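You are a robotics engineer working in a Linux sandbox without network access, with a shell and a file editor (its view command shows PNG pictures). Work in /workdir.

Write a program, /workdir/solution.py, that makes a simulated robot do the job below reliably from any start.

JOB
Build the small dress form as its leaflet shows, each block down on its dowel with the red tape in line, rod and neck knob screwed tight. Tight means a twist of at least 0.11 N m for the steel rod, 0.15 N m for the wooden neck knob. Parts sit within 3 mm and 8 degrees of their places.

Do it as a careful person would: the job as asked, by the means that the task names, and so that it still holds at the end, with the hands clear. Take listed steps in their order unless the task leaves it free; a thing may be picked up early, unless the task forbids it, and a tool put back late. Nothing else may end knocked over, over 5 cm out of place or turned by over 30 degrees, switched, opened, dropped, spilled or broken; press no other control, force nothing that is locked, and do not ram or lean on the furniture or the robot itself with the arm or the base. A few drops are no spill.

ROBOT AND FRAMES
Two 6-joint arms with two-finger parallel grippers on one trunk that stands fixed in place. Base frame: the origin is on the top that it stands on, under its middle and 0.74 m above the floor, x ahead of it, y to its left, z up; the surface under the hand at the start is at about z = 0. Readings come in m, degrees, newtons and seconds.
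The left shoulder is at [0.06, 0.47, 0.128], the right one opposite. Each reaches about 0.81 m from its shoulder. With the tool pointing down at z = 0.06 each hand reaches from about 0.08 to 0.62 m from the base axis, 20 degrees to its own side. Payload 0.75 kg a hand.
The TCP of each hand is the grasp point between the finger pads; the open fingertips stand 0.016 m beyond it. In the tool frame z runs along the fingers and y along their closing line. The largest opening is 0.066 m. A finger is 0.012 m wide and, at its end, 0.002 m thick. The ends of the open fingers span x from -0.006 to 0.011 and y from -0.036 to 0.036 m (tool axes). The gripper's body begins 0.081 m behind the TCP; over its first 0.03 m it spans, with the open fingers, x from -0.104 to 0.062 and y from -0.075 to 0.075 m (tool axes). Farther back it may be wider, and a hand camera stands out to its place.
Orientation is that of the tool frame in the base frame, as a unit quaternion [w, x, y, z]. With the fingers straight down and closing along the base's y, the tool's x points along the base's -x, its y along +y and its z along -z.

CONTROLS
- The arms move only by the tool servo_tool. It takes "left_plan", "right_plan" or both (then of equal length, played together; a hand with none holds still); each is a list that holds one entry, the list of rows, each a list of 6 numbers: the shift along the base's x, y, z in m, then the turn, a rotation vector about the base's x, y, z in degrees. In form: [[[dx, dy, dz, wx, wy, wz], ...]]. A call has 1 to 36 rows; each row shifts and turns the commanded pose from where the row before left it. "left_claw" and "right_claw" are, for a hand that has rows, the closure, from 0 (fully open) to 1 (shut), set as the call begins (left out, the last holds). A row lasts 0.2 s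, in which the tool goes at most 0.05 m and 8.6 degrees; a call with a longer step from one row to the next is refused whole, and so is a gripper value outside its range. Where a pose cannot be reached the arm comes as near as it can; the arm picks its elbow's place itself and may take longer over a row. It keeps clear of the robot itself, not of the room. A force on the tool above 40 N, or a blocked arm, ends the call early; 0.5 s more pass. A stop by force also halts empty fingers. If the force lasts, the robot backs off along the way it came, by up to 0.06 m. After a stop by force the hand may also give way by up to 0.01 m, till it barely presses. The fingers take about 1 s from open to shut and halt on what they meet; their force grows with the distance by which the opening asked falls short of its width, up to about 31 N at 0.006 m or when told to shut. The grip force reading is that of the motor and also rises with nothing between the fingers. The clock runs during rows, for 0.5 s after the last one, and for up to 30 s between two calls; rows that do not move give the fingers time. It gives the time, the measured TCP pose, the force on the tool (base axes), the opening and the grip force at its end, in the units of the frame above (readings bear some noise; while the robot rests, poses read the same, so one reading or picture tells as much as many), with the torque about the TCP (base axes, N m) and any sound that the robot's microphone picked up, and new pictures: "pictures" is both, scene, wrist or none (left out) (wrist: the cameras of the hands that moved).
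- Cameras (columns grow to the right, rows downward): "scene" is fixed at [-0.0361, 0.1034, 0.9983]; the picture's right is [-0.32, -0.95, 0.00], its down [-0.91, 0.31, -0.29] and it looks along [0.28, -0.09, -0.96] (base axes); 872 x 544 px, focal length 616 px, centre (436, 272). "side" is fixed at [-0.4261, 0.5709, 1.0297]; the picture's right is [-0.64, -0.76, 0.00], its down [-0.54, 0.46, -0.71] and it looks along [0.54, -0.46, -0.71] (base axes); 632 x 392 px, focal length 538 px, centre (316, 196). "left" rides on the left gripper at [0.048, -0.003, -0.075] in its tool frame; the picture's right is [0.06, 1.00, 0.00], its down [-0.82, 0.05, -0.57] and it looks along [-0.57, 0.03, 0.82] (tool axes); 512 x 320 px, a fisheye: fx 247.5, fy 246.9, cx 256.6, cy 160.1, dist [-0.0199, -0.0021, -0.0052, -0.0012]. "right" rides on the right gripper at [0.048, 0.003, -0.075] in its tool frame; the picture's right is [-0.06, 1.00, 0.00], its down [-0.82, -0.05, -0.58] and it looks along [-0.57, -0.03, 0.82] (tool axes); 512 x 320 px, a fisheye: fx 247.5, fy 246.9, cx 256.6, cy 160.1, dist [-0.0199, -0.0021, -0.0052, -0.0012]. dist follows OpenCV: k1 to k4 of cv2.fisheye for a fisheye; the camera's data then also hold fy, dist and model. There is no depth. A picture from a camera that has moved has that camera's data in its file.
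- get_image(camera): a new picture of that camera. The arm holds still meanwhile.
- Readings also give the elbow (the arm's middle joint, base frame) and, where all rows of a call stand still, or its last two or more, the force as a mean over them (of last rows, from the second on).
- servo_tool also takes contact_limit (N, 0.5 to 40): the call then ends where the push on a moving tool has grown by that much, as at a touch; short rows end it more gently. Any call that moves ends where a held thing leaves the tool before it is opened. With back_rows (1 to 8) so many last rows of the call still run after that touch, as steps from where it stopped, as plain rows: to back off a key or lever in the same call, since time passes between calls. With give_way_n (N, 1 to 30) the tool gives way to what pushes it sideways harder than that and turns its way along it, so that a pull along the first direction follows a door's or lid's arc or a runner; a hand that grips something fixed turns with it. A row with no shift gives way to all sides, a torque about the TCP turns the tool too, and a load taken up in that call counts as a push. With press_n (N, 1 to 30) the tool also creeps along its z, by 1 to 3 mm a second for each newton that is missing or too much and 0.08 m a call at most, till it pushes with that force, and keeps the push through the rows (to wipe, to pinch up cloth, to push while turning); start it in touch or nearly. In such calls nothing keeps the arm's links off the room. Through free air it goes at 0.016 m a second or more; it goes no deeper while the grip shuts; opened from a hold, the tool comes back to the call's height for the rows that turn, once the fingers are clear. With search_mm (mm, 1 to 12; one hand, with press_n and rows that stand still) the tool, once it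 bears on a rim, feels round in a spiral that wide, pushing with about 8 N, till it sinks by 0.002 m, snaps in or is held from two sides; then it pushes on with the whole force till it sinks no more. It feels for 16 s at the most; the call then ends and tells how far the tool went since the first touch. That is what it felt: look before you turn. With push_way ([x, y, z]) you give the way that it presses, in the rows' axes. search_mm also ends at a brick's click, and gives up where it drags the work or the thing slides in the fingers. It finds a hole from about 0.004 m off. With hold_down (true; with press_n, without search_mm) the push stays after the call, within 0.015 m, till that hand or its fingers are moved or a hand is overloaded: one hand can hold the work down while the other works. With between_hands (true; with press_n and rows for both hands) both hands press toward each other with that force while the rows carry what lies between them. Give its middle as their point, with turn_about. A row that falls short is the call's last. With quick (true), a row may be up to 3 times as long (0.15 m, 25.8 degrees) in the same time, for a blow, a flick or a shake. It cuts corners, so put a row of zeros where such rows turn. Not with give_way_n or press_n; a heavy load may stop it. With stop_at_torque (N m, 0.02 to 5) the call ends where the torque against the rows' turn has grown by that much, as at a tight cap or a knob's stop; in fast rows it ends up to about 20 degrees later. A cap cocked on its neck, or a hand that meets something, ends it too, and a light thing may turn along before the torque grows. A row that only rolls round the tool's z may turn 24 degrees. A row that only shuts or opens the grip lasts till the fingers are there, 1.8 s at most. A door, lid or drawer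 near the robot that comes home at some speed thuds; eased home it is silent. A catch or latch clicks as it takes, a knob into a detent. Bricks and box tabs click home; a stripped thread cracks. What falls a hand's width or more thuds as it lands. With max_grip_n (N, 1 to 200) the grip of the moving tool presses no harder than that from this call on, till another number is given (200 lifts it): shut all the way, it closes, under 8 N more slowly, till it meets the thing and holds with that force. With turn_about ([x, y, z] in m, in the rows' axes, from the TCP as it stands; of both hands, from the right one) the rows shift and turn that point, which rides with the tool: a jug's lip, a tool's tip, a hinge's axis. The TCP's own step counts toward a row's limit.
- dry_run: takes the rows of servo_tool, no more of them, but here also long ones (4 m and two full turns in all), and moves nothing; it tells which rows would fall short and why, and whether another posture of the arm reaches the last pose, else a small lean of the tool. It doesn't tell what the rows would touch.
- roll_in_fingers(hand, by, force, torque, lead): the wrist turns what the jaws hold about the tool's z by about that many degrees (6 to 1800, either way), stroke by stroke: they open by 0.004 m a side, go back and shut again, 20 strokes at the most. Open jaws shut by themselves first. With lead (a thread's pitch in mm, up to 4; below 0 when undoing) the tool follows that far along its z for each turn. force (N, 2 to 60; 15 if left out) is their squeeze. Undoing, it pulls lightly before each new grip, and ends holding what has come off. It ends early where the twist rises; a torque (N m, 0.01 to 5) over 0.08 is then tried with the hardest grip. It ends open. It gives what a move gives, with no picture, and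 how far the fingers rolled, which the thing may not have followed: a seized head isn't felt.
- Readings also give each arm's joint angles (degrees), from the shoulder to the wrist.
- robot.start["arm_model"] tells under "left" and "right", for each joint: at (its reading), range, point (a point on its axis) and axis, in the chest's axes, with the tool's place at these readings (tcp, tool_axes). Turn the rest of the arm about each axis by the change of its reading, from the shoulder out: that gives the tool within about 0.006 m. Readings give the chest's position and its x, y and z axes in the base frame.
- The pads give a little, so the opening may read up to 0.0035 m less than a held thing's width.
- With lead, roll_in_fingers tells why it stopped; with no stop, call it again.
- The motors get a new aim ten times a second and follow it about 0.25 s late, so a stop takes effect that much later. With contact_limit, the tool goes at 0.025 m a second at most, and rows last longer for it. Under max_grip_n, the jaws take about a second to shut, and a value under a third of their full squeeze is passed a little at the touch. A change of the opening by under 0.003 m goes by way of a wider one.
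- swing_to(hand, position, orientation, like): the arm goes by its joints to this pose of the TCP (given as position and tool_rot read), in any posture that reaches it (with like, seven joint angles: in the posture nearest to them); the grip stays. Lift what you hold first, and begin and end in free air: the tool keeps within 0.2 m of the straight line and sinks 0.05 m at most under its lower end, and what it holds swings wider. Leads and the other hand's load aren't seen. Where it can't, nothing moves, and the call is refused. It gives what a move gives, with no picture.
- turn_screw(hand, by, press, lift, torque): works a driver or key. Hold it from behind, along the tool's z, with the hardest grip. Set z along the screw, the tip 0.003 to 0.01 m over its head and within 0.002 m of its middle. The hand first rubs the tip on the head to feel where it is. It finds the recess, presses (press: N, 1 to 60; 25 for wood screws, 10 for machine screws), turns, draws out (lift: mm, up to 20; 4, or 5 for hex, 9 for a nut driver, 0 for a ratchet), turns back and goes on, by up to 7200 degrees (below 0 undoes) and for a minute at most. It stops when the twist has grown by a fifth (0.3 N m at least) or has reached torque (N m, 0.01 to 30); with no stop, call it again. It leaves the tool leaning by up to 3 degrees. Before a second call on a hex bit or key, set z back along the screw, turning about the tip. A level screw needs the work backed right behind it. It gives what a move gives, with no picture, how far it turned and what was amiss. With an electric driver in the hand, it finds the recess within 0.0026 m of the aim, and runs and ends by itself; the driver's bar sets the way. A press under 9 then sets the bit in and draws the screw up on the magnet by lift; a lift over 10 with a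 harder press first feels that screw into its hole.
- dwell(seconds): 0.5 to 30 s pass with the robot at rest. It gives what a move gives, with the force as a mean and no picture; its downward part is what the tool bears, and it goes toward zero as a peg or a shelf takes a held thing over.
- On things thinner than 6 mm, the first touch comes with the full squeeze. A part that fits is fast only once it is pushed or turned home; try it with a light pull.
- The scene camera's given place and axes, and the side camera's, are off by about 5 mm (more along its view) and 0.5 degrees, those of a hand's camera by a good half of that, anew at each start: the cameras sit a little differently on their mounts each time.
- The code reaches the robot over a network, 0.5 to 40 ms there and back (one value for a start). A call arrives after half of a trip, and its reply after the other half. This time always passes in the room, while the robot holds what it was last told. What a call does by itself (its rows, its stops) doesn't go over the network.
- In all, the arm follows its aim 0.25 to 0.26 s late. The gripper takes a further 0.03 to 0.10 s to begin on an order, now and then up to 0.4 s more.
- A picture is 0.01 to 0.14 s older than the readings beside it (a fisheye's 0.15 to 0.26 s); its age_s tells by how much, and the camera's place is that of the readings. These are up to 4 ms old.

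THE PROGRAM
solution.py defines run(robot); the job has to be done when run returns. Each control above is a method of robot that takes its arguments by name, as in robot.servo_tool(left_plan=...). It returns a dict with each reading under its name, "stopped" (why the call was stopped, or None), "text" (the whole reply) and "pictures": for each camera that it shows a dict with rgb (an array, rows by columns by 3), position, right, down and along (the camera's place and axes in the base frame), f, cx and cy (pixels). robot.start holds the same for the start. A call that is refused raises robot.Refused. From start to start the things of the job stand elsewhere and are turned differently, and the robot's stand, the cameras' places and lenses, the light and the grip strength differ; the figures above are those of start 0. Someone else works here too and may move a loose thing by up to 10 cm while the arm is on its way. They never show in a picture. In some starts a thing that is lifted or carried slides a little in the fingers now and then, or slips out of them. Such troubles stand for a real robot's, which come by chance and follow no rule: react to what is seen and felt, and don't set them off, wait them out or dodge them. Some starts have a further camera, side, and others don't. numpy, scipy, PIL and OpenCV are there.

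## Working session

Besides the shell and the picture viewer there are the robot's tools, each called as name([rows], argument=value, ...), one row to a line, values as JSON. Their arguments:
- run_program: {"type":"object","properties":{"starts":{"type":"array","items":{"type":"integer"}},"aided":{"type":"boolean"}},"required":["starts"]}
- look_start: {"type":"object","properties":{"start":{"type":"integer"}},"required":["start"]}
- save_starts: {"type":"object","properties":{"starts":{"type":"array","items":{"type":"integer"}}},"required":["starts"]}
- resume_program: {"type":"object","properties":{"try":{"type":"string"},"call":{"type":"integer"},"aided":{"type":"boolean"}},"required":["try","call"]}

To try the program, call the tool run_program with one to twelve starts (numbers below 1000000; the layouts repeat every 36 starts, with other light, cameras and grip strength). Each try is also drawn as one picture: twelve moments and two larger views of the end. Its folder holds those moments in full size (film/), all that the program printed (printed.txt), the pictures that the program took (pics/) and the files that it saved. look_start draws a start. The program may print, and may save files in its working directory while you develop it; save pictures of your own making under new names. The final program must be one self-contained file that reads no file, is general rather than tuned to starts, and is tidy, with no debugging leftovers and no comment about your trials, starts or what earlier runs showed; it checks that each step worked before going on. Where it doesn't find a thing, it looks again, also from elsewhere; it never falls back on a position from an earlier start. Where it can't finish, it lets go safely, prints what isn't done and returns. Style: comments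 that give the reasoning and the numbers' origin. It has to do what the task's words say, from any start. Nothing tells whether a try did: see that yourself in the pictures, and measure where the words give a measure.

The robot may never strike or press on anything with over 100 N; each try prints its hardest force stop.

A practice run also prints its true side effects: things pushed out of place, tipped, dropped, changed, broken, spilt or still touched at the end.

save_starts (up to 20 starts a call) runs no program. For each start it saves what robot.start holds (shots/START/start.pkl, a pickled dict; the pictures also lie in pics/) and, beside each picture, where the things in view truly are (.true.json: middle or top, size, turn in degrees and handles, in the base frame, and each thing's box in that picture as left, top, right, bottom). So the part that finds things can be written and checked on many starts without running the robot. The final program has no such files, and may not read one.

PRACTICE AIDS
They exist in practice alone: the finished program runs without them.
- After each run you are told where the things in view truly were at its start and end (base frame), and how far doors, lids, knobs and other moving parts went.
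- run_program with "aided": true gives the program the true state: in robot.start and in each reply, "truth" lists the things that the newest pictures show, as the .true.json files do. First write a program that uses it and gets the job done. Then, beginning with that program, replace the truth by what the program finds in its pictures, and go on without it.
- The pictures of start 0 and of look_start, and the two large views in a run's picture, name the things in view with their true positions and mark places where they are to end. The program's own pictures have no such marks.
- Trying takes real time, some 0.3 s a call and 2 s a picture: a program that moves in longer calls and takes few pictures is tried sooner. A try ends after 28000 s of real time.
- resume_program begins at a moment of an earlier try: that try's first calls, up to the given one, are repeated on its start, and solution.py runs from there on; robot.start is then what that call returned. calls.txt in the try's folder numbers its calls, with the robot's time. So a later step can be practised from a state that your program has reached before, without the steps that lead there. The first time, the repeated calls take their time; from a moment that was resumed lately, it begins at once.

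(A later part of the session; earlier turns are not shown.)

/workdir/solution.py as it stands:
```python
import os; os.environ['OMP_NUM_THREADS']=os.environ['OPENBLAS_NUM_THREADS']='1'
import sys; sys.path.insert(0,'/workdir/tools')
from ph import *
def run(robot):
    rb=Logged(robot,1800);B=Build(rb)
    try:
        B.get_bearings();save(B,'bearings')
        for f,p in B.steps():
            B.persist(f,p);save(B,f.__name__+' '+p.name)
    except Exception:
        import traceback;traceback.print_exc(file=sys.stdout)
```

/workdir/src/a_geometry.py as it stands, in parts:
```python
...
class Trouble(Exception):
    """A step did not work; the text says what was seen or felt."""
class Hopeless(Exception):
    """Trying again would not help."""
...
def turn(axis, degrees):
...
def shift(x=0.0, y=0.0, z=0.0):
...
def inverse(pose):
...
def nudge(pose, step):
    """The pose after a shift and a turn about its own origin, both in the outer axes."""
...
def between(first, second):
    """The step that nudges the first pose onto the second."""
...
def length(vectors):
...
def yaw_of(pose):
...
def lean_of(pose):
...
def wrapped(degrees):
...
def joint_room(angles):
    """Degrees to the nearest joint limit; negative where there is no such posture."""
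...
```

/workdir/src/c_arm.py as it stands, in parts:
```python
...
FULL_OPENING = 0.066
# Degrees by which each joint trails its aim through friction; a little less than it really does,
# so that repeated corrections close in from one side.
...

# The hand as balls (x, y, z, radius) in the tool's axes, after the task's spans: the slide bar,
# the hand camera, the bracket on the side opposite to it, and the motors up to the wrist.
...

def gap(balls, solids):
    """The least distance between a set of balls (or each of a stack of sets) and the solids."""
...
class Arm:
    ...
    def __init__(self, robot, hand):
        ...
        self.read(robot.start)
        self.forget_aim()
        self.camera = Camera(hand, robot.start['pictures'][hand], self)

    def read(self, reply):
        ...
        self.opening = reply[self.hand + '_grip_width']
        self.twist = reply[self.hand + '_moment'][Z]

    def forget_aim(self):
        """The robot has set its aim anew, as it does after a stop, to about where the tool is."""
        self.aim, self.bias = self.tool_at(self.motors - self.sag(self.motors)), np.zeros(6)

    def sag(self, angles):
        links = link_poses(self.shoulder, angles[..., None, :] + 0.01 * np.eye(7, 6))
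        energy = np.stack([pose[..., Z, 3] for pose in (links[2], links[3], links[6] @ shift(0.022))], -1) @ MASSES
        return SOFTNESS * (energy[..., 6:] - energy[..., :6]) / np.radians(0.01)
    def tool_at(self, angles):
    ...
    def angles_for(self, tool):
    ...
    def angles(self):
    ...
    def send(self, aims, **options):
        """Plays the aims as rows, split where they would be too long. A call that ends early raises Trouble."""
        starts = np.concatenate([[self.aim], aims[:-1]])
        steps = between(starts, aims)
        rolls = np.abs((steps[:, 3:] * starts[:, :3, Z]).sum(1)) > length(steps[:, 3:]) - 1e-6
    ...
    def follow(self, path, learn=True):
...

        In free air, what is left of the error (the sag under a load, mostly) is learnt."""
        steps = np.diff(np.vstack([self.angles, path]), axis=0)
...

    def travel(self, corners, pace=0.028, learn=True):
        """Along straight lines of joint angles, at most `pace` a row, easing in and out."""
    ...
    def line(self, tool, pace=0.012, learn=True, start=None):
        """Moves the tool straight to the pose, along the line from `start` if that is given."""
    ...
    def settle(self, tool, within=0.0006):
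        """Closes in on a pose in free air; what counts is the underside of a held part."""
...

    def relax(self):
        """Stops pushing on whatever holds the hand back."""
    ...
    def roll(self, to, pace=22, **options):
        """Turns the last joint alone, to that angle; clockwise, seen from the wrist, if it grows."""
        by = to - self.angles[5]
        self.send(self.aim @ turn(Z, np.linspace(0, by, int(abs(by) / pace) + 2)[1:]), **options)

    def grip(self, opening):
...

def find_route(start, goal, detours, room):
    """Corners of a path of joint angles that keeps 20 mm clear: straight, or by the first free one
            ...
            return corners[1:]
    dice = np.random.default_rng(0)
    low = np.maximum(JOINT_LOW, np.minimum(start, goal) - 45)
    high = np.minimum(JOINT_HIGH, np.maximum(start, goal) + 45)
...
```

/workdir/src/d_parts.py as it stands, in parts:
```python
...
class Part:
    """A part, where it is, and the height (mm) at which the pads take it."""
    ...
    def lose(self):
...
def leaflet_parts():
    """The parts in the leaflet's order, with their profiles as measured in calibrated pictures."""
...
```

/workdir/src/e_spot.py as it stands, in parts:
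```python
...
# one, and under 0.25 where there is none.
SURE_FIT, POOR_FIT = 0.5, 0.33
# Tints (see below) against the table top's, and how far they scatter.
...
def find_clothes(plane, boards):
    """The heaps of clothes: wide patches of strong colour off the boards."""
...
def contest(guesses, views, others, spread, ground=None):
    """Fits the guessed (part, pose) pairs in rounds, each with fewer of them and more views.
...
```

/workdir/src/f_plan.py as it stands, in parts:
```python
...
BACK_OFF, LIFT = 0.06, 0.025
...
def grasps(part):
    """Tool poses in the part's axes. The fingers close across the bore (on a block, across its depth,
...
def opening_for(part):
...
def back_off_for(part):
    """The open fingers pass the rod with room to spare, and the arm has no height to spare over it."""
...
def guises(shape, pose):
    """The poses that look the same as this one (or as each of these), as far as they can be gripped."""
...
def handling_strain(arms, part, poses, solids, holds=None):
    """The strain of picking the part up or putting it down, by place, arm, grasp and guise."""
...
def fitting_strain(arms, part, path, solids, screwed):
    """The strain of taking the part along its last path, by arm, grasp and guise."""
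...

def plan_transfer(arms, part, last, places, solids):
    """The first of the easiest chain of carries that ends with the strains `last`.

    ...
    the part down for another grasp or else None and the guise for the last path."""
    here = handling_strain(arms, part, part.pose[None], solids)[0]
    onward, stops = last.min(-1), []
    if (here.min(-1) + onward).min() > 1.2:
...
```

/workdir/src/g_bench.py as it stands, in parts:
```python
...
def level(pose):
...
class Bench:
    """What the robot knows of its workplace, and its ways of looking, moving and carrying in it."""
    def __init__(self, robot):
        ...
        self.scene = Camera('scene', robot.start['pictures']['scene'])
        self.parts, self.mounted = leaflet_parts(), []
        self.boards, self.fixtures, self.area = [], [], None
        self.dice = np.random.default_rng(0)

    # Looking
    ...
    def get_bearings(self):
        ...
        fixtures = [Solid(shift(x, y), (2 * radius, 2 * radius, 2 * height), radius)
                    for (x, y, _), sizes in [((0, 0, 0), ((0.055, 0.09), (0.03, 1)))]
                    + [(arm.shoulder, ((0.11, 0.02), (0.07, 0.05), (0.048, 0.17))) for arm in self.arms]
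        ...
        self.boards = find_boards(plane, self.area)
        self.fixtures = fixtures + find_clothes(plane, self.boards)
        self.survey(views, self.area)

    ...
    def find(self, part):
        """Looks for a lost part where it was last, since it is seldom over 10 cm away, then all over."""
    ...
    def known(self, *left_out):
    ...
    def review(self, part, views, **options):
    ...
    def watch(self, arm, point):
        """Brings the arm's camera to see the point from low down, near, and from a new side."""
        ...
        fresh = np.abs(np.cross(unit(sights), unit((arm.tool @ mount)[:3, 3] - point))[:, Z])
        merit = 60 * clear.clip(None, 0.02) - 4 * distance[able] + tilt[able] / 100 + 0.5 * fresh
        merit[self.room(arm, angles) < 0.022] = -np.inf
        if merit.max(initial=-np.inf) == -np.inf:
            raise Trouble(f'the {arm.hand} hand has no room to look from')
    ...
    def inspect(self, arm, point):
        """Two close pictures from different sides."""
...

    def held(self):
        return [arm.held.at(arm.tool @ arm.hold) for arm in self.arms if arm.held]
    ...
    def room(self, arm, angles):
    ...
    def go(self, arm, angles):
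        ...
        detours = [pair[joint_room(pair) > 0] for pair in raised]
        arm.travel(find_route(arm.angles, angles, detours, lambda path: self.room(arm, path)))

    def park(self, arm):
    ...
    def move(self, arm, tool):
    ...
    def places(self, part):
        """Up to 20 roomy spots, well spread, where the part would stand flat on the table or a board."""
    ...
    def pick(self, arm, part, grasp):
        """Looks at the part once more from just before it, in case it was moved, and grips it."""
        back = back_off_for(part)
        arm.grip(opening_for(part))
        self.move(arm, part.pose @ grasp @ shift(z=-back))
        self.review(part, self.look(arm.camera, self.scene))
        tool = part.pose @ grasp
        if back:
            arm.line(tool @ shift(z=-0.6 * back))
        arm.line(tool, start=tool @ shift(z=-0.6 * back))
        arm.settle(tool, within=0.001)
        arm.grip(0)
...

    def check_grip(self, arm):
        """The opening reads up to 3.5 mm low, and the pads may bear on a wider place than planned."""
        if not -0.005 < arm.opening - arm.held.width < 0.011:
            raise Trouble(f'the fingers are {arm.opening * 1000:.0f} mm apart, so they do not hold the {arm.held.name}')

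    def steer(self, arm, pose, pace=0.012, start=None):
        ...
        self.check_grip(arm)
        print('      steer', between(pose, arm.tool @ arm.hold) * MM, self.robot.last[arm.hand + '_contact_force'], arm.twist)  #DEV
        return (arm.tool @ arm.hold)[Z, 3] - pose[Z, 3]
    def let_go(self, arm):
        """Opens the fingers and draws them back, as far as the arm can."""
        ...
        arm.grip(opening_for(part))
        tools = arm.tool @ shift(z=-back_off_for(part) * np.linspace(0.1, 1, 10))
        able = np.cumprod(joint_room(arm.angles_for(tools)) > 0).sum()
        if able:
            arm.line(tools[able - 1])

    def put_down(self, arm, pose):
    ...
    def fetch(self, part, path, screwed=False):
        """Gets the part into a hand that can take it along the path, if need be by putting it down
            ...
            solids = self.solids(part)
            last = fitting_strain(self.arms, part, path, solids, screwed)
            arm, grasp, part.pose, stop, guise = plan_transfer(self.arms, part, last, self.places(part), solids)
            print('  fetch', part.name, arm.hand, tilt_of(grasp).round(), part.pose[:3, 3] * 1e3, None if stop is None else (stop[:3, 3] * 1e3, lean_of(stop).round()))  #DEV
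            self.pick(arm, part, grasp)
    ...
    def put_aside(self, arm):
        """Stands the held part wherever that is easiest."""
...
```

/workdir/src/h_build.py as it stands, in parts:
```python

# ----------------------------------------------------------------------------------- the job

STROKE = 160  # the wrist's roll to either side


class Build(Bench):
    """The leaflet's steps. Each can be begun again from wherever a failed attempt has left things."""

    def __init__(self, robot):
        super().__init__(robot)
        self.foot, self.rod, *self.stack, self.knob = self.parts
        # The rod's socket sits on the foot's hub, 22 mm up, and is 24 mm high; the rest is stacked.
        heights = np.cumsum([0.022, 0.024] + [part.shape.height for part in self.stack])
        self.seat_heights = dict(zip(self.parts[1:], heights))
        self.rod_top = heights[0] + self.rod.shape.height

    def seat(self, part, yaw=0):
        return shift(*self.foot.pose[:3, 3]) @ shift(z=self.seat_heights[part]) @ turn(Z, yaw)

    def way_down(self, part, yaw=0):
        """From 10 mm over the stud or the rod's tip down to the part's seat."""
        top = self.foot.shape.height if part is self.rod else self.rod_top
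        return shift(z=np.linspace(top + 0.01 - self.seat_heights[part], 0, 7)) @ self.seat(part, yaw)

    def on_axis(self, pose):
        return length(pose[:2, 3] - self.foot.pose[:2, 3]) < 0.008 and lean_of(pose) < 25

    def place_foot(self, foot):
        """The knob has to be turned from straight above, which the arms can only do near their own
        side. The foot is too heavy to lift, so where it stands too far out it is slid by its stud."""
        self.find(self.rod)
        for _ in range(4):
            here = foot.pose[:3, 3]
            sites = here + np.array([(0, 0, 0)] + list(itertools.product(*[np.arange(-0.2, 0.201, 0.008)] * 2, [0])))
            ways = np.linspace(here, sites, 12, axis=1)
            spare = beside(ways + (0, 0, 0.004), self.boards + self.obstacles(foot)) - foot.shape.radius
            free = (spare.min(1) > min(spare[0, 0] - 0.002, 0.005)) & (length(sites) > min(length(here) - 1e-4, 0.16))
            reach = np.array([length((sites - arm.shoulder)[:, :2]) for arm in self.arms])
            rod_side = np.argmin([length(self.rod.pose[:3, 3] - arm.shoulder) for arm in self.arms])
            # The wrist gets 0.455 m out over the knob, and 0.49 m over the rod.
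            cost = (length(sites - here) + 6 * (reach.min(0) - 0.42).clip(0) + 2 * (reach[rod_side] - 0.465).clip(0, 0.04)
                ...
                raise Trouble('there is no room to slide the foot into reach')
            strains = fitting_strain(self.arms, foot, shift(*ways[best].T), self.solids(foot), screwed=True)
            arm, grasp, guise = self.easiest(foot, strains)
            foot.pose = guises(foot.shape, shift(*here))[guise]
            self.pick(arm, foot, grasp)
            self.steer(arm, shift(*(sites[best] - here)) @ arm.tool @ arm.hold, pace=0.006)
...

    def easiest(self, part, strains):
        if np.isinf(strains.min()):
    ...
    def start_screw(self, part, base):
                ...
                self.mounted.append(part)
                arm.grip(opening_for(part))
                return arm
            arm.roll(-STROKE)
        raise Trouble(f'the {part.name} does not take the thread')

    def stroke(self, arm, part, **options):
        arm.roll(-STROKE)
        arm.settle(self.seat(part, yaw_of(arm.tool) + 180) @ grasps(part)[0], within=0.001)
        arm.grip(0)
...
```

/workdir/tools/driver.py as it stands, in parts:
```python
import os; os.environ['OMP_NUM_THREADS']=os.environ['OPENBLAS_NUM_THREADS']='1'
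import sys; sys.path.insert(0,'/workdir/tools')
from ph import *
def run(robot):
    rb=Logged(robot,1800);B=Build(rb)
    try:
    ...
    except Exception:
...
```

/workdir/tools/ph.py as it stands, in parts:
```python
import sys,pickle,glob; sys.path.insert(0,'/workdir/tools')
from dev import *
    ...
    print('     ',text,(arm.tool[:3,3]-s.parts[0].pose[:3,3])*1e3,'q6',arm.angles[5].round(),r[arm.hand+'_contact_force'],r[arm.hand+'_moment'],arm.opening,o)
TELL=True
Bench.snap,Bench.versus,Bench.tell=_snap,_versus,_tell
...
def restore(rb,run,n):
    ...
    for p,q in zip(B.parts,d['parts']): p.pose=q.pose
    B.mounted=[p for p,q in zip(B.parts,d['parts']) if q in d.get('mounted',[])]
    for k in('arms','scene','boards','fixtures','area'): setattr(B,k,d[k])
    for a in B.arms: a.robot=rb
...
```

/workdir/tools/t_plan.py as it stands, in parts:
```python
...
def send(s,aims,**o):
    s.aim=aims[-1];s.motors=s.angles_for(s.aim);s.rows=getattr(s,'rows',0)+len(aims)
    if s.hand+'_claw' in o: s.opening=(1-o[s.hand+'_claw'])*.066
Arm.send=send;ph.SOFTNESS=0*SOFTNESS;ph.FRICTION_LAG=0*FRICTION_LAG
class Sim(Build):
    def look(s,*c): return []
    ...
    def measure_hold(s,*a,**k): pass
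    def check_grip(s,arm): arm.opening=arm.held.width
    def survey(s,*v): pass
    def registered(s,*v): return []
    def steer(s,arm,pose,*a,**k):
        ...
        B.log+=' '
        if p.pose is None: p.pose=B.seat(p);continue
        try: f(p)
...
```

View /workdir/runs/020_start9/film.png

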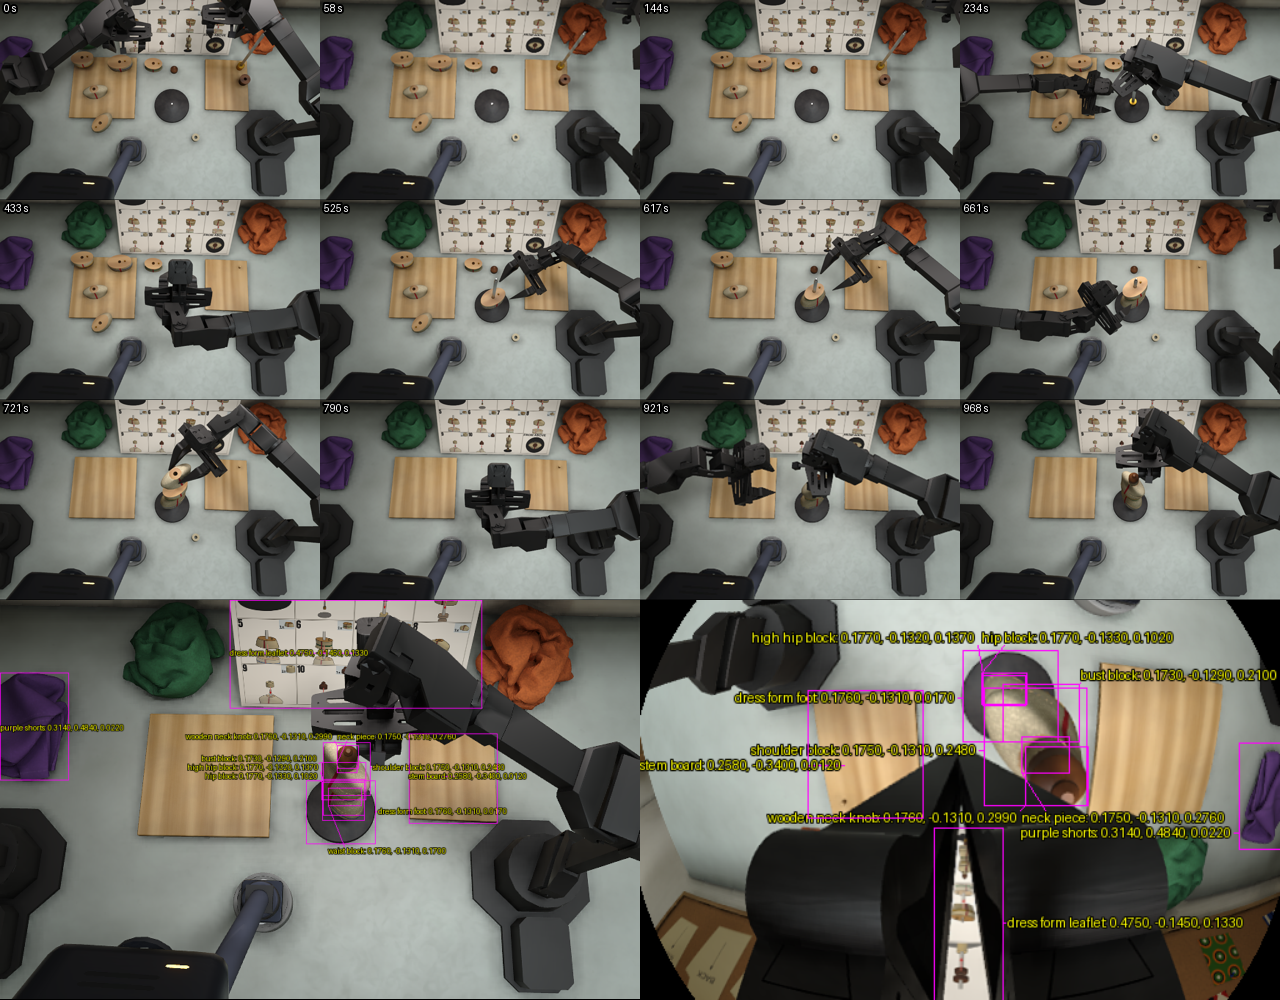

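```bash
cd /workdir; cp -r src v/src_020; cat > v/e1.py <<'EOF'
import sys; sys.path.insert(0,'/workdir/tools')
from ed import *
span('src/c_arm.py','# Degrees by which each joint trails','# The hand as balls','''# The arm's weight as masses at the elbow, wrist and fingers, the degrees by which each joint gives
# per metre of their leverage, and those by which friction makes it trail its aim (plus 0.3 of its
# sag). They are fitted to aims and readings at rest, which they match to 0.2 degrees.
MASSES, SOFTNESS = np.array([2.3, 1.1, 1.0]), np.array([0, 0.8, 0.8, 2.5, 2.0, 0])
FRICTION_LAG = np.array([0.2, 0.25, 0.25, 0.06, 0.06, 0.2])

''')
sub('src/c_arm.py','''def gap(balls, solids):''','''class Ball:
    def __init__(self, middle, radius):
        self.middle, self.radius = middle, radius

    def distance(self, points):
        return length(points - self.middle) - self.radius


def gap(balls, solids):''',
'''        self.forget_aim()
        self.camera''','''        # The robot never tells its commanded pose, so that is estimated and then followed row by row.
        self.aim, self.bias = self.tool_at(self.motors - self.sag(self.motors)), np.zeros(6)
        self.camera''',
'''        self.twist = reply[self.hand + '_moment'][Z]

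    def forget_aim(self):
        """The robot has set its aim anew, as it does after a stop, to about where the tool is."""
        self.aim, self.bias = self.tool_at(self.motors - self.sag(self.motors)), np.zeros(6)
''','''        self.force, self.moment = reply[self.hand + '_contact_force'], reply[self.hand + '_moment']

    def twist(self, point):
        """The torque on the hand about the upright line through the point."""
        return self.moment[Z] + np.cross(self.tool[:3, 3] - point, self.force)[Z]
''',
"(links[2], links[3], links[6] @ shift(0.022))","(links[2], links[3], links[6])",
'''"""Plays the aims as rows, split where they would be too long. A call that ends early raises Trouble."""''',
'''"""Plays the aims as rows, split where they would be too long.

        Returns whether a stop on torque ended it; any other early end raises Trouble."""''',
'''                self.forget_aim()
                raise Trouble(f"the {self.hand} arm stopped: {reply['stopped'] or 'out of reach'}")
''','''                # The aim is now the pose at the stop, from which the arm has sunk a little.
                self.aim = self.tool_at(self.motors - 0.2 * self.sag(self.motors))
                if 'stop_at_torque' in options and 'left the tool' not in str(reply['stopped']):
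                    return True
                raise Trouble(f"the {self.hand} arm stopped: {reply['stopped'] or 'out of reach'}")
        return False
''')
span('src/c_arm.py','''        In free air, what is left of the error''','    def travel(','''        In free air, what is left of the error is learnt: as a bias of the joints, which holds only
        nearby, and after long moves as an error in the estimate of the aim."""
        far = learn and np.abs(path[-1] - self.angles).max() > 30
        if far:
            self.bias = np.zeros(6)
        steps, sag = np.diff(np.vstack([self.angles, path]), axis=0), self.sag(path)
        ahead = (FRICTION_LAG + 0.3 * np.abs(sag)) * np.clip(steps / 0.08, -1, 1)
        self.send(self.tool_at(path - self.offsets - sag + self.bias + ahead))
        if far:
            self.aim = nudge(self.aim, 0.2 * between(self.tool_at(path[-1]), self.tool))
        if learn:
            self.bias = np.clip(self.bias + (0.4 if far else 0.6) * np.clip(path[-1] - self.angles, -1, 1), -3, 3)

''')
sub('src/c_arm.py',"        self.send(self.aim @ turn(Z, np.linspace(0, by","        return self.send(self.aim @ turn(Z, np.linspace(0, by",
'''    def relax(self):''','''    def backed_off(self, tool, by):
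        """The tool drawn back along its fingers by that much, or as far as the arm can."""
        tools = tool @ shift(z=-np.linspace(0, by, 11))
        return tools[np.cumprod(joint_room(self.angles_for(tools[1:])) > 0).sum()]

    def relax(self):''',
'def find_route(start, goal, detours, room):','def find_route(start, goal, detours, room, dice):',
'''    dice = np.random.default_rng(0)
    low''','    low')

sub('src/f_plan.py','def plan_transfer(arms, part, last, places, solids):','def plan_transfer(arms, part, here, last, places, solids):',
'that ends with the strains `last`.','from the strains `here` to the strains `last`.',
'''    here = handling_strain(arms, part, part.pose[None], solids)[0]
    onward''','    onward')

sub('src/g_bench.py','''        self.parts, self.mounted = leaflet_parts(), []
''','''        self.parts = leaflet_parts()
        self.mounted = {self.parts[0]: 0}  # the parts of the form so far and their heights in it
''','''        self.dice = np.random.default_rng(0)
''','''        self.dice, self.setbacks = np.random.default_rng(0), 0

    def varied(self, costs):
        """After a setback, chance has a say in each choice, so that the same mistake is not repeated."""
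        return costs + self.dice.uniform(0, 0.4 * self.setbacks, np.shape(costs))
''','((0.055, 0.09), (0.03, 1))','((0.055, 0.12), (0.035, 1))',
'''        self.fixtures = fixtures + find_clothes(plane, self.boards)
''','''        # The robot itself refuses to go within these balls round its arms' bases (as dry_run shows).
        keep_out = [Ball((*arm.shoulder[:2], 0.05), 0.128) for arm in self.arms]
        self.fixtures = fixtures + keep_out + find_clothes(plane, self.boards)
''',
'''tilt[able] / 100 + 0.5 * fresh
''','''tilt[able] / 100 + 0.5 * fresh
        merit += self.dice.uniform(0, 0.1, len(merit))
''',
'lambda path: self.room(arm, path)))','lambda path: self.room(arm, path), self.dice))',
'''        back = back_off_for(part)
        arm.grip(opening_for(part))
        self.move(arm, part.pose @ grasp @ shift(z=-back))
        self.review(part, self.look(arm.camera, self.scene))
        tool = part.pose @ grasp
        if back:
            arm.line(tool @ shift(z=-0.6 * back))
        arm.line(tool, start=tool @ shift(z=-0.6 * back))
''','''        arm.grip(opening_for(part))
        self.move(arm, arm.backed_off(part.pose @ grasp, back_off_for(part)))
        self.review(part, self.look(arm.camera, self.scene))
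        tool = part.pose @ grasp
        before = arm.backed_off(tool, 0.6 * back_off_for(part))
        arm.line(before)
        arm.line(tool, start=before)
''',
'''    def check_grip(self, arm):''','''    def check_grip(self, arm, part=None):''',
'''        if not -0.005 < arm.opening - arm.held.width < 0.011:''','''        part = part or arm.held
        if not -0.005 < arm.opening - part.width < 0.011:''',
'do not hold the {arm.held.name}','do not hold the {part.name}',
"self.robot.last[arm.hand + '_contact_force'], arm.twist)","arm.force)",
'''        tools = arm.tool @ shift(z=-back_off_for(part) * np.linspace(0.1, 1, 10))
        able = np.cumprod(joint_room(arm.angles_for(tools)) > 0).sum()
        if able:
            arm.line(tools[able - 1])
''','''        arm.line(arm.backed_off(arm.tool, back_off_for(part)))
''',
'''            last = fitting_strain(self.arms, part, path, solids, screwed)
            arm, grasp, part.pose, stop, guise = plan_transfer(self.arms, part, last, self.places(part), solids)
''','''            here = self.varied(handling_strain(self.arms, part, part.pose[None], solids)[0])
            last = self.varied(fitting_strain(self.arms, part, path, solids, screwed))
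            arm, grasp, part.pose, stop, guise = plan_transfer(self.arms, part, here, last, self.places(part), solids)
''')
span('src/g_bench.py','    def registered(','    def held(','')
EOF
python v/e1.py
python - <<'EOF'
s=open('/workdir/src/h_build.py').read()
i=s.index('    def place_foot(');j=s.index('    def easiest(')
place=s[i:j]
new='''

# ----------------------------------------------------------------------------------- the job

STROKE = 160  # the wrist's roll to either side
# Both threads are M8 (1.25 mm a turn) and 7.5 mm long: six turns, the last 60 degrees of them snug.
PITCH, FREE_RUN, FULL_RUN = 0.00125, 2100, 2160
# The task's twists (N m), and on top of them twice the error of a mean of a few readings.
ROD_TWIST, KNOB_TWIST, TWIST_MARGIN = 0.11, 0.15, 0.04
SOCKET = Part('rod', 13, [(0, 12.8), (24, 12.8)], 'brass')


class Form:
    """The mounted parts as one shape in the foot's axes, as far as they are within reach of a height."""

    is_block = True

    def __init__(self, mounted, z, reach):
        self.mounted, self.height = mounted, 2 * z  # half the height is what a fit takes for the middle
        edges = np.concatenate([part.shape.edges + np.outer((1, 0, 0, 0), (0, 0, height))
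                                for part, height in mounted.items()])
        drawn = np.concatenate([part.shape.drawn for part in mounted])
        seams = [height for part, height in mounted.items() if part.shape.is_block][1:]  # they hardly show
        keep = (np.abs(edges[:, 0, Z] - z) < reach) & (np.abs(edges[:, 0, Z, None] - seams) > 1e-4).all(1)
        self.edges, self.drawn = edges[keep], drawn[keep]

    def contains(self, points):
        return np.any([part.shape.contains(points - (0, 0, height)) for part, height in self.mounted.items()], 0)


class Build(Bench):
    """The leaflet's steps. Each can be begun again from wherever a failed attempt has left things."""

    def __init__(self, robot):
        super().__init__(robot)
        self.foot, self.rod, *self.stack, self.knob = self.parts
        # The rod's socket sits on the foot's hub, 22 mm up, and is 24 mm high; the rest is stacked.
        heights = np.cumsum([0, 0.022, 0.024] + [part.shape.height for part in self.stack])
        self.seat_heights = dict(zip(self.parts, heights))
        self.rod_top = heights[1] + self.rod.shape.height
        self.yaw = 0  # the way the blocks face
        self.turned = 0  # how far the screw in work has been turned since it took the thread

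    # The form

    def seat(self, part):
        return shift(*self.foot.pose[:3, 3]) @ shift(z=self.seat_heights[part]) @ turn(Z, self.yaw)

    def stand_form(self):
        base = self.seat(self.foot)
        for part, height in self.mounted.items():
            part.pose = base @ shift(z=height)

    def mount(self, part, above=0):
        self.mounted[part] = self.seat_heights[part] + above
        self.stand_form()

    def way_down(self, part, hover):
        """From so far over the stud or the rod's tip down to the part's seat."""
        top = self.foot.shape.height if part is self.rod else self.rod_top
        return shift(z=np.linspace(top + hover - self.seat_heights[part], 0, 7)) @ self.seat(part)

    def on_axis(self, pose):
        return length(pose[:2, 3] - self.foot.pose[:2, 3]) < 0.008 and lean_of(pose) < 25

    def nearest_arm(self, part):
        return min(self.arms, key=lambda arm: length(part.middle - arm.shoulder))

    def locate(self, views, doubt, z, reach=1):
        return fit(Form(self.mounted, z, reach), self.seat(self.foot), views, doubt, self.known() + self.held())

    def track(self, views, z=0):
        """Follows the form, which shifts a little on the table as it is worked on."""
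        pose, score = self.locate(views, (0.003, 0.003, 0.001, 0, 0, 5), z)
        print('      track', round(score, 2), between(self.seat(self.foot), pose) * MM)  #DEV
        if score < POOR_FIT:
            self.snap(self.foot, self.foot.pose, views)  #DEV
            self.foot.lose()
            raise Trouble('the form is not where it was')
        self.foot.pose, self.yaw = pose, yaw_of(pose)
        self.stand_form()

    def registered(self, views, z):
        """Those of the views that show the form at that height, each shifted so that it is right there.

        What error is left in the calibration then drops out of a held part's offset from the form."""
        usable = []
        for view in views:
            pose, score = self.locate([view], [0.002] * 3 + [0] * 3, z, reach=0.1)
            print('      register', view.camera.name, round(score, 2), between(self.foot.pose, pose)[:3] * 1e3)  #DEV
            if score > FAIR_FIT:
                view.jitter[:3] -= pose[:3, 3] - self.foot.pose[:3, 3]
                view.place()
                usable.append(view)
        return usable

    def sight(self, arm):
        """Measures the held part against the form, with the other hand looking on from two sides or more."""
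        spot = (arm.tool @ arm.hold)[:3, 3]
        views = self.registered(self.look(arm.camera, self.scene), spot[Z])
        for count in range(5):
            if count < 2 or len(views) < 3:
                self.watch(arm.other, spot)
                views += self.registered(self.look(arm.other.camera), spot[Z])
        self.check_grip(arm)
        if len(views) < 2:
            raise Trouble('the form is not where it was')
        self.measure_hold(arm, views)
        return views

    def align(self, arm, hover):
        """Brings the held part so near to the pose that the rest of the way needs no new look."""
        for _ in range(4):
            arm.settle(hover @ inverse(arm.hold), within=0.0015)
            self.sight(arm)
            miss = between(arm.tool @ arm.hold, hover)
            if length(miss[:3]) < 0.005 and length(miss[3:5]) < 5:
                return
            self.park(arm.other)
        raise Trouble(f'the {arm.held.name} does not come into line with the form')

    def easiest(self, part, path, screwed, solids=None):
        """The arm and grasp for a part that is at the start of its path, and the path as suits them."""
        strains = self.varied(fitting_strain(self.arms, part, path, solids or self.solids(part), screwed))
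        if np.isinf(strains.min()):
            raise Trouble(f'no hand can get at the {part.name}')
        arm, grasp, guise = np.unravel_index(strains.argmin(), strains.shape)
        return self.arms[arm], grasps(part)[grasp], guises(part.shape, path)[:, guise]

    def take(self, part, path, screwed=False):
        """Fetches the part, or grips it where it is if a failed attempt has left it on the form."""
        if not self.on_axis(part.pose):
            return self.fetch(part, path, screwed)
        here = level(part.pose) if part.shape.is_block else shift(*part.pose[:3, 3]) @ turn(Z, self.yaw)
        arm, grasp, path = self.easiest(part, np.concatenate([[here], path if screwed else path[-1:]]), screwed)
        part.pose = path[0]
        self.pick(arm, part, grasp)
        return arm, path[1:]

    # The foot

''' + place + '''    # The rod and the knob

    def start_screw(self, part):
        """Sets the part on its thread and gives it the first turn.

        It drops 4 mm into the thread's lead-in only if it is within a millimetre, which is about as
        well as it can be aimed; else it stays on the rim and is lifted and aimed again."""
        arm, path = self.take(part, self.way_down(part, 0.008), screwed=True)
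        hover = path[0]
        if not self.on_axis(arm.tool @ arm.hold):
            self.move(arm, hover @ inverse(arm.hold))
        for attempt in range(9):
            self.align(arm, hover)
            rim = shift(*self.dice.normal(0, 0.0006 * (attempt > 1), 2), -0.008) @ hover
            arm.settle(shift(z=0.0025) @ rim @ inverse(arm.hold), within=0.0005)
            sunk = 0.0055 - self.steer(arm, shift(z=-0.0055) @ rim, pace=0.003, start=shift(z=0.0025) @ rim)
            self.tell(arm, f'down sunk {sunk * 1e3:.1f}')  #DEV
            if (sunk > 0.0018 or attempt % 3 == 2) and self.takes_thread(arm, rim):
                arm.relax()
                arm.held = None
                arm.grip(opening_for(part))
                return
        raise Trouble(f'the {part.name} does not take the thread')

    def takes_thread(self, arm, rim):
        """Turns the held part under a light push, then tries it with a light pull."""
        part, start = arm.held, arm.angles[5]
        self.park(arm.other)
        self.steer(arm, shift(z=-0.008) @ rim, pace=0.003)
        self.turned = STROKE - start
        self.mount(part, (FULL_RUN - self.turned) / 360 * PITCH)  # from now on it must not be carried off
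        arm.roll(STROKE, pace=12)
        self.tell(arm, 'rolled')  #DEV
        low = arm.tool @ arm.hold
        if self.steer(arm, shift(z=0.008) @ low, pace=0.004) < -0.0045:
            self.steer(arm, low, pace=0.004)
            return True
        del self.mounted[part]
        part.pose = None
        arm.roll(start)
        return False

    @contextlib.contextmanager
    def gripping(self, arm, part):
        """Holds a mounted part for one turn of the hand."""
        try:
            arm.grip(0)
            self.check_grip(arm, part)
            yield
            self.check_grip(arm, part)
        finally:
            arm.relax()
            arm.grip(opening_for(part))

    def stroke(self, part, by, **options):
        """Turns a screw from above by that many degrees; returns whether its twist stopped the hand."""
        arm, grasp, (pose,) = self.easiest(part, self.seat(part)[None], screwed=True)
        if length(between(arm.tool, pose @ grasp)[:3]) > 0.02:
            arm.grip(FULL_OPENING)
            self.move(arm, pose @ grasp)
        # A grip off the axis would rock the form. Two looks half a turn apart find the axis best.
        views = []
        for angle in (180 - STROKE, -STROKE):
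            arm.roll(angle)
            views += self.look(arm.camera)
        self.track(views, arm.tool[Z, 3])
        arm.settle(self.seat(part) @ turn(Z, yaw_of(arm.tool) + 180 - self.yaw) @ grasp, within=0.0008)
        with self.gripping(arm, part):
            start = arm.angles[5]
            self.turned += by
            stopped = arm.roll(start + by, **options)
            self.turned -= start + by - arm.angles[5]
            self.tell(arm, f'stroke {self.turned:.0f} {stopped}', part)  #DEV
        self.mount(part, max(FULL_RUN - self.turned, 0) / 360 * PITCH)
        return stopped

    def screw_on(self, part):
        """Runs the part down till it is nearly snug. The turns are counted, because fingers that turn
        on against the stop roll off the part and drag the form with them."""
        if part not in self.mounted:
            self.start_screw(part)
        for _ in range(12):
            if self.turned < FREE_RUN - 10:
                self.stroke(part, min(FREE_RUN - self.turned, 2 * STROKE), stop_at_torque=0.06)

    def swing(self, arm, tools):
        """Swings the hand round the rod; returns the mean twist over the second half of the way."""
        twists = []
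        for start, tool in zip(tools, tools[1:]):
            arm.line(tool, learn=False, start=start)
            twists.append(arm.twist(self.foot.middle))
        self.tell(arm, f'swing {np.round(twists, 2).tolist()}', self.rod)  #DEV
        return np.mean(twists[len(twists) // 2:])

    def fit_rod(self, rod):
        """The pads slip on the thin steel at about the twist asked for, so the rod is tightened by its
        socket, from the side. A swing with open fingers tells how much of the reading is friction."""
        self.screw_on(rod)
        arm, grasp, path = self.easiest(SOCKET, self.seat(rod) @ turn(Z, -np.linspace(0, 40, 9)), False,
                                        self.solids(rod) + rod.solids()[1:])
        around = shift(*-self.foot.middle) @ path @ grasp
        arm.grip(opening_for(SOCKET))
        self.move(arm, arm.backed_off(path[0] @ grasp, BACK_OFF))
        self.track(self.look(arm.camera, self.scene))
        tools = shift(*self.foot.middle) @ around
        arm.settle(tools[0])
        friction = self.swing(arm, tools)
        for _ in range(12):
            arm.travel(arm.angles_for(tools[::-1]))
            arm.settle(tools[0])
            with self.gripping(arm, SOCKET):
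                twist = self.swing(arm, tools) - friction
            if twist > ROD_TWIST + TWIST_MARGIN:
                print(f'The rod is tightened with {twist:.2f} N m.')
                arm.line(arm.backed_off(arm.tool, BACK_OFF))
                return self.track(self.inspect(arm, self.foot.middle))
        raise Trouble('the rod does not come tight')

    def fit_knob(self, knob):
        self.screw_on(knob)
        stops = 0
        for _ in range(12):
            stops += self.stroke(knob, 35, pace=3, stop_at_torque=KNOB_TWIST)
            if stops == 3 or self.turned > 2370:
                return
        raise Trouble('the neck knob does not come tight')

    # The riser, the blocks and the neck piece

    def facing(self):
        """The first block may face any way; takes the way that saves the most changes of grasp."""
        turns, total = np.arange(0, 360, 10), 0
        blocks = [part for part in self.known() if part.shape.is_block]
        for k, block in enumerate(blocks):
            solids = self.solids(*blocks[:k + 1])
            here = handling_strain(self.arms, block, block.pose[None], solids)[0]
            last = np.array([fitting_strain(self.arms, block, path, solids, False)
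                             for path in self.way_down(block, 0.012) @ turn(Z, turns)[:, None]])
            total += np.minimum((here + 2 * last).min((1, 2, 3)), 1 + 2 * last.min((1, 2, 3)))
        return self.yaw + turns[total.argmin()]

    def enter(self, arm, hover):
        """Gets the held part over the rod's thin tip and past its shoulder, 20 mm lower."""
        stops = shift(z=[0, -0.022, -0.042]) @ hover
        self.move(arm, hover @ inverse(arm.hold))
        for _ in range(4):
            self.align(arm, hover)
            self.park(arm.other)
            arm.settle(hover @ inverse(arm.hold))
            if all(self.steer(arm, b, pace=0.004, start=a) < 0.006 for a, b in zip(stops, stops[1:])):
                return
        raise Trouble(f'the {arm.held.name} does not go onto the rod')

    def note_yaw(self, views, z):
        """The blocks turn freely on the riser, so the next one may take them along."""
        pose, score = self.locate(views, (0.001, 0.001, 0.001, 0, 0, 4), z)
        print('      yaw', round(score, 2), round(wrapped(yaw_of(pose) - self.yaw), 1), self.true_yaws(yaw_of(pose)))  #DEV
        if score > POOR_FIT and any(part.shape.is_block for part in self.mounted):
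            self.yaw = yaw_of(pose)
            self.stand_form()

    def thread(self, part):
        """Slides the part down the rod. A block that misses the dowel stays 8 mm high on it; it is
        then lifted and turned, as turning it there would drag the blocks below along."""
        if part is self.stack[1]:
            self.yaw = yaw_of(part.pose) if self.on_axis(part.pose) else self.facing()
        arm, path = self.take(part, self.way_down(part, 0.012))
        if not self.on_axis(arm.tool @ arm.hold):
            self.enter(arm, path[0])
        for twist in (0, 0, 5, -5, 10, -10):
            seat = self.seat(part) @ turn(Z, twist) if part.shape.is_block else path[-1]
            self.steer(arm, shift(z=0.012 if part.shape.is_block else 0.006) @ seat)
            self.steer(arm, shift(z=-0.003) @ seat, pace=0.004)
            views = self.sight(arm)
            above = (arm.tool @ arm.hold)[Z, 3] - seat[Z, 3]
            self.tell(arm, f'above {above * 1e3:.1f} seat {self.seat_heights[part]:.3f}')  #DEV
            if above < 0.004:
                self.park(arm.other)
                self.let_go(arm)
                self.mount(part)
            self.note_yaw(views, seat[Z, 3])
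            if part in self.mounted:
                return
        raise Trouble(f'the {part.name} stays {above * 1000:.0f} mm above its seat')

    # Setbacks

    def empty_hands(self):
        """Lets go of a part only where it is borne: down on the form, or standing on the table."""
        for arm in self.arms:
            part = arm.held
            with contextlib.suppress(Trouble):
                if part and part not in self.mounted and arm.opening > 0.003:
                    pose = arm.tool @ arm.hold
                    if part in self.stack and self.on_axis(pose) and pose[Z, 3] < self.rod_top - 0.025:
                        self.steer(arm, shift(z=self.seat(part)[Z, 3] - pose[Z, 3]) @ pose)
                    else:
                        if self.on_axis(pose):
                            self.steer(arm, shift(z=self.way_down(part, 0.008)[0, Z, 3] - pose[Z, 3]) @ pose)
                        self.put_aside(arm)
            if arm.held:
                self.let_go(arm)
                part.lose()

    def recover(self, part):
        """Frees the hands, finds the form again and looks whether the part in work is on it."""
        self.empty_hands()
        for arm in self.arms:
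            self.park(arm)
        if self.foot.pose is not None:
            self.refit(self.foot, self.look(self.scene), doubt=(0.004, 0.004, 0))
        self.find(self.foot)
        self.stand_form()
        place = part.last_place if part.pose is None else part.middle
        if part is self.foot or place is None or length((place - self.foot.middle)[:2]) > 0.04:
            return
        seat = shift(z=0.004) @ self.seat(part)
        views = self.inspect(self.nearest_arm(self.foot), seat[:3, 3] + (0, 0, 0.012))
        yaws = turn(Z, np.arange(0, 360, 20 if part.shape.is_block else 360))
        score, _, pose = max(contest([(part, guess) for guess in seat @ yaws], views, self.known(part), 0.004),
                             key=lambda result: result[0])
        print('      on form', part.name, round(score, 2), between(seat, pose) * MM)  #DEV
        self.snap(part, pose, views)  #DEV
        if score > FAIR_FIT and self.on_axis(pose):
            part.pose = pose
        elif part.pose is not None:
            self.mounted.pop(part, None)
            part.lose()

    def persist(self, step, part):
        """Does a step; after trouble, begins it anew from what is then seen."""
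        for self.setbacks in range(6):
            try:
                if self.setbacks:
                    self.recover(part)
                self.find(part)
                return step(part)
            except (Trouble, self.robot.Refused) as trouble:
                print(f'{part.name}, attempt {self.setbacks + 1}: {trouble}')
        raise Hopeless('six attempts failed')

    def steps(self):
        return ([(self.place_foot, self.foot), (self.fit_rod, self.rod)]
                + [(self.thread, part) for part in self.stack] + [(self.fit_knob, self.knob)])
'''
open('/workdir/src/h_build.py','w').write(new)
import sys; sys.path.insert(0,'/workdir/tools')
from ed import *
sub('src/h_build.py','''            strains = fitting_strain(self.arms, foot, shift(*ways[best].T), self.solids(foot), screwed=True)
            arm, grasp, guise = self.easiest(foot, strains)
            foot.pose = guises(foot.shape, shift(*here))[guise]
''','''            arm, grasp, (foot.pose, *_) = self.easiest(foot, shift(*ways[best].T), screwed=True)
''')
sub('src/e_spot.py','SURE_FIT, POOR_FIT = 0.5, 0.33','SURE_FIT, FAIR_FIT, POOR_FIT = 0.5, 0.4, 0.33')
sub('tools/ph.py','TELL=True','''def _yaws(s,yaw):
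    T=getattr(s.robot,'T',{});return [round(wrapped(T[p.name]['yaw']-yaw)) for p in s.mounted if p.shape.is_block and p.name in T]
Bench.true_yaws=_yaws
TELL=True''',
"    B.mounted=[p for p,q in zip(B.parts,d['parts']) if q in d.get('mounted',[])]\n    for k in('arms',","    B.mounted={p:d['mounted'][q] for p,q in zip(B.parts,d['parts']) if q in d['mounted']}\n    for k in('yaw','turned','arms',")
sub('tools/t_plan.py','    def registered(s,*v): return []','    def registered(s,*v): return [0]*2\n    def locate(s,*v,**k): return s.seat(s.foot),1\n    def swing(s,arm,t): Build.swing(s,arm,t);return .3*(arm.opening<.03)',
'def check_grip(s,arm): arm.opening=arm.held.width','def check_grip(s,arm,p=None): arm.opening=(p or arm.held).width','up>.009','up>.0075',
"    if s.hand+'_claw' in o: s.opening=(1-o[s.hand+'_claw'])*.066\n","    if s.hand+'_claw' in o: s.opening=(1-o[s.hand+'_claw'])*.066\n    return o.get('stop_at_torque',0)>.1\n")
EOF
cd tools; (timeout 550 python t_plan.py 0 1 2 3 4 6 7 > ../v/m1.txt 2>&1 & timeout 550 python t_plan.py 8 9 10 11 13 14 15 > ../v/m2.txt 2>&1; wait); cat ../v/m1.txt ../v/m2.txt
```

```text
0  R R R LL LL L L L R R 39s 3672
1  R R R L LL LL L L R R 30s 3702
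Traceback (most recent call last):
  File "/workdir/tools/t_plan.py", line 48, in <module>
    try: f(p)
         ~^^^
  File "/workdir/src/h_build.py", line 336, in thread
    arm, path = self.take(part, self.way_down(part, 0.012))
                ~~~~~~~~~^^^^^^^^^^^^^^^^^^^^^^^^^^^^^^^^^^
  File "/workdir/src/h_build.py", line 133, in take
    return self.fetch(part, path, screwed)
           ~~~~~~~~~~^^^^^^^^^^^^^^^^^^^^^
  File "/workdir/src/g_bench.py", line 283, in fetch
    arm, grasp, part.pose, stop, guise = plan_transfer(self.arms, part, here, last, self.places(part), solids)
                                         ~~~~~~~~~~~~~^^^^^^^^^^^^^^^^^^^^^^^^^^^^^^^^^^^^^^^^^^^^^^^^^^^^^^^^
  File "/workdir/src/f_plan.py", line 101, in plan_transfer
    raise Trouble(f'no hand can get hold of the {part.name} where it is')
ph.Trouble: no hand can get hold of the high hip block where it is

During handling of the above exception, another exception occurred:

Traceback (most recent call last):
  File "/workdir/tools/t_plan.py", line 52, in <module>
    p.pose=B.seat(p,0)
           ~~~~~~^^^^^
TypeError: Build.seat() takes 2 positional arguments but 3 were given
8   R R L LL L LL L R R 39s 3592
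9   R R RR L R L L R R 39s 3598
10  R R R LL L LL L L RR R 36s 3818
11  R R L L LL L LL LL R R 38s 3669
13   R R RR LL LL R L R R 34s 3847
14  R R R LL LL L L L R RR 36s 3747
15   R R RR L R LL L RR R 30s 3736
```

```bash
cd /workdir; python - <<'EOF'
import sys; sys.path.insert(0,'/workdir/tools')
from ed import *
sub('tools/t_plan.py','B.seat(p,0)','B.seat(p);B.mount(p)','if p.pose is None: p.pose=B.seat(p);continue','if p.pose is None: B.mount(p);continue')
sub('src/h_build.py','''                self.watch(arm.other, spot)
                views += self.registered(self.look(arm.other.camera), spot[Z])
''','''                with contextlib.suppress(Trouble):
                    self.watch(arm.other, spot)
                    views += self.registered(self.look(arm.other.camera), spot[Z])
''')
sub('solution.py','1800','2900')
EOF
cp solution.py tools/driver.py; cd tools; timeout 100 python t_plan.py 3; nohup nice -n 19 timeout 2400 python t_plan.py 2 4 5 6 7 12 $(seq 16 35) > ../v/m1.txt 2>&1 &
```

```text
3  R RL R LL LL L L L R RL 33s 3993
```

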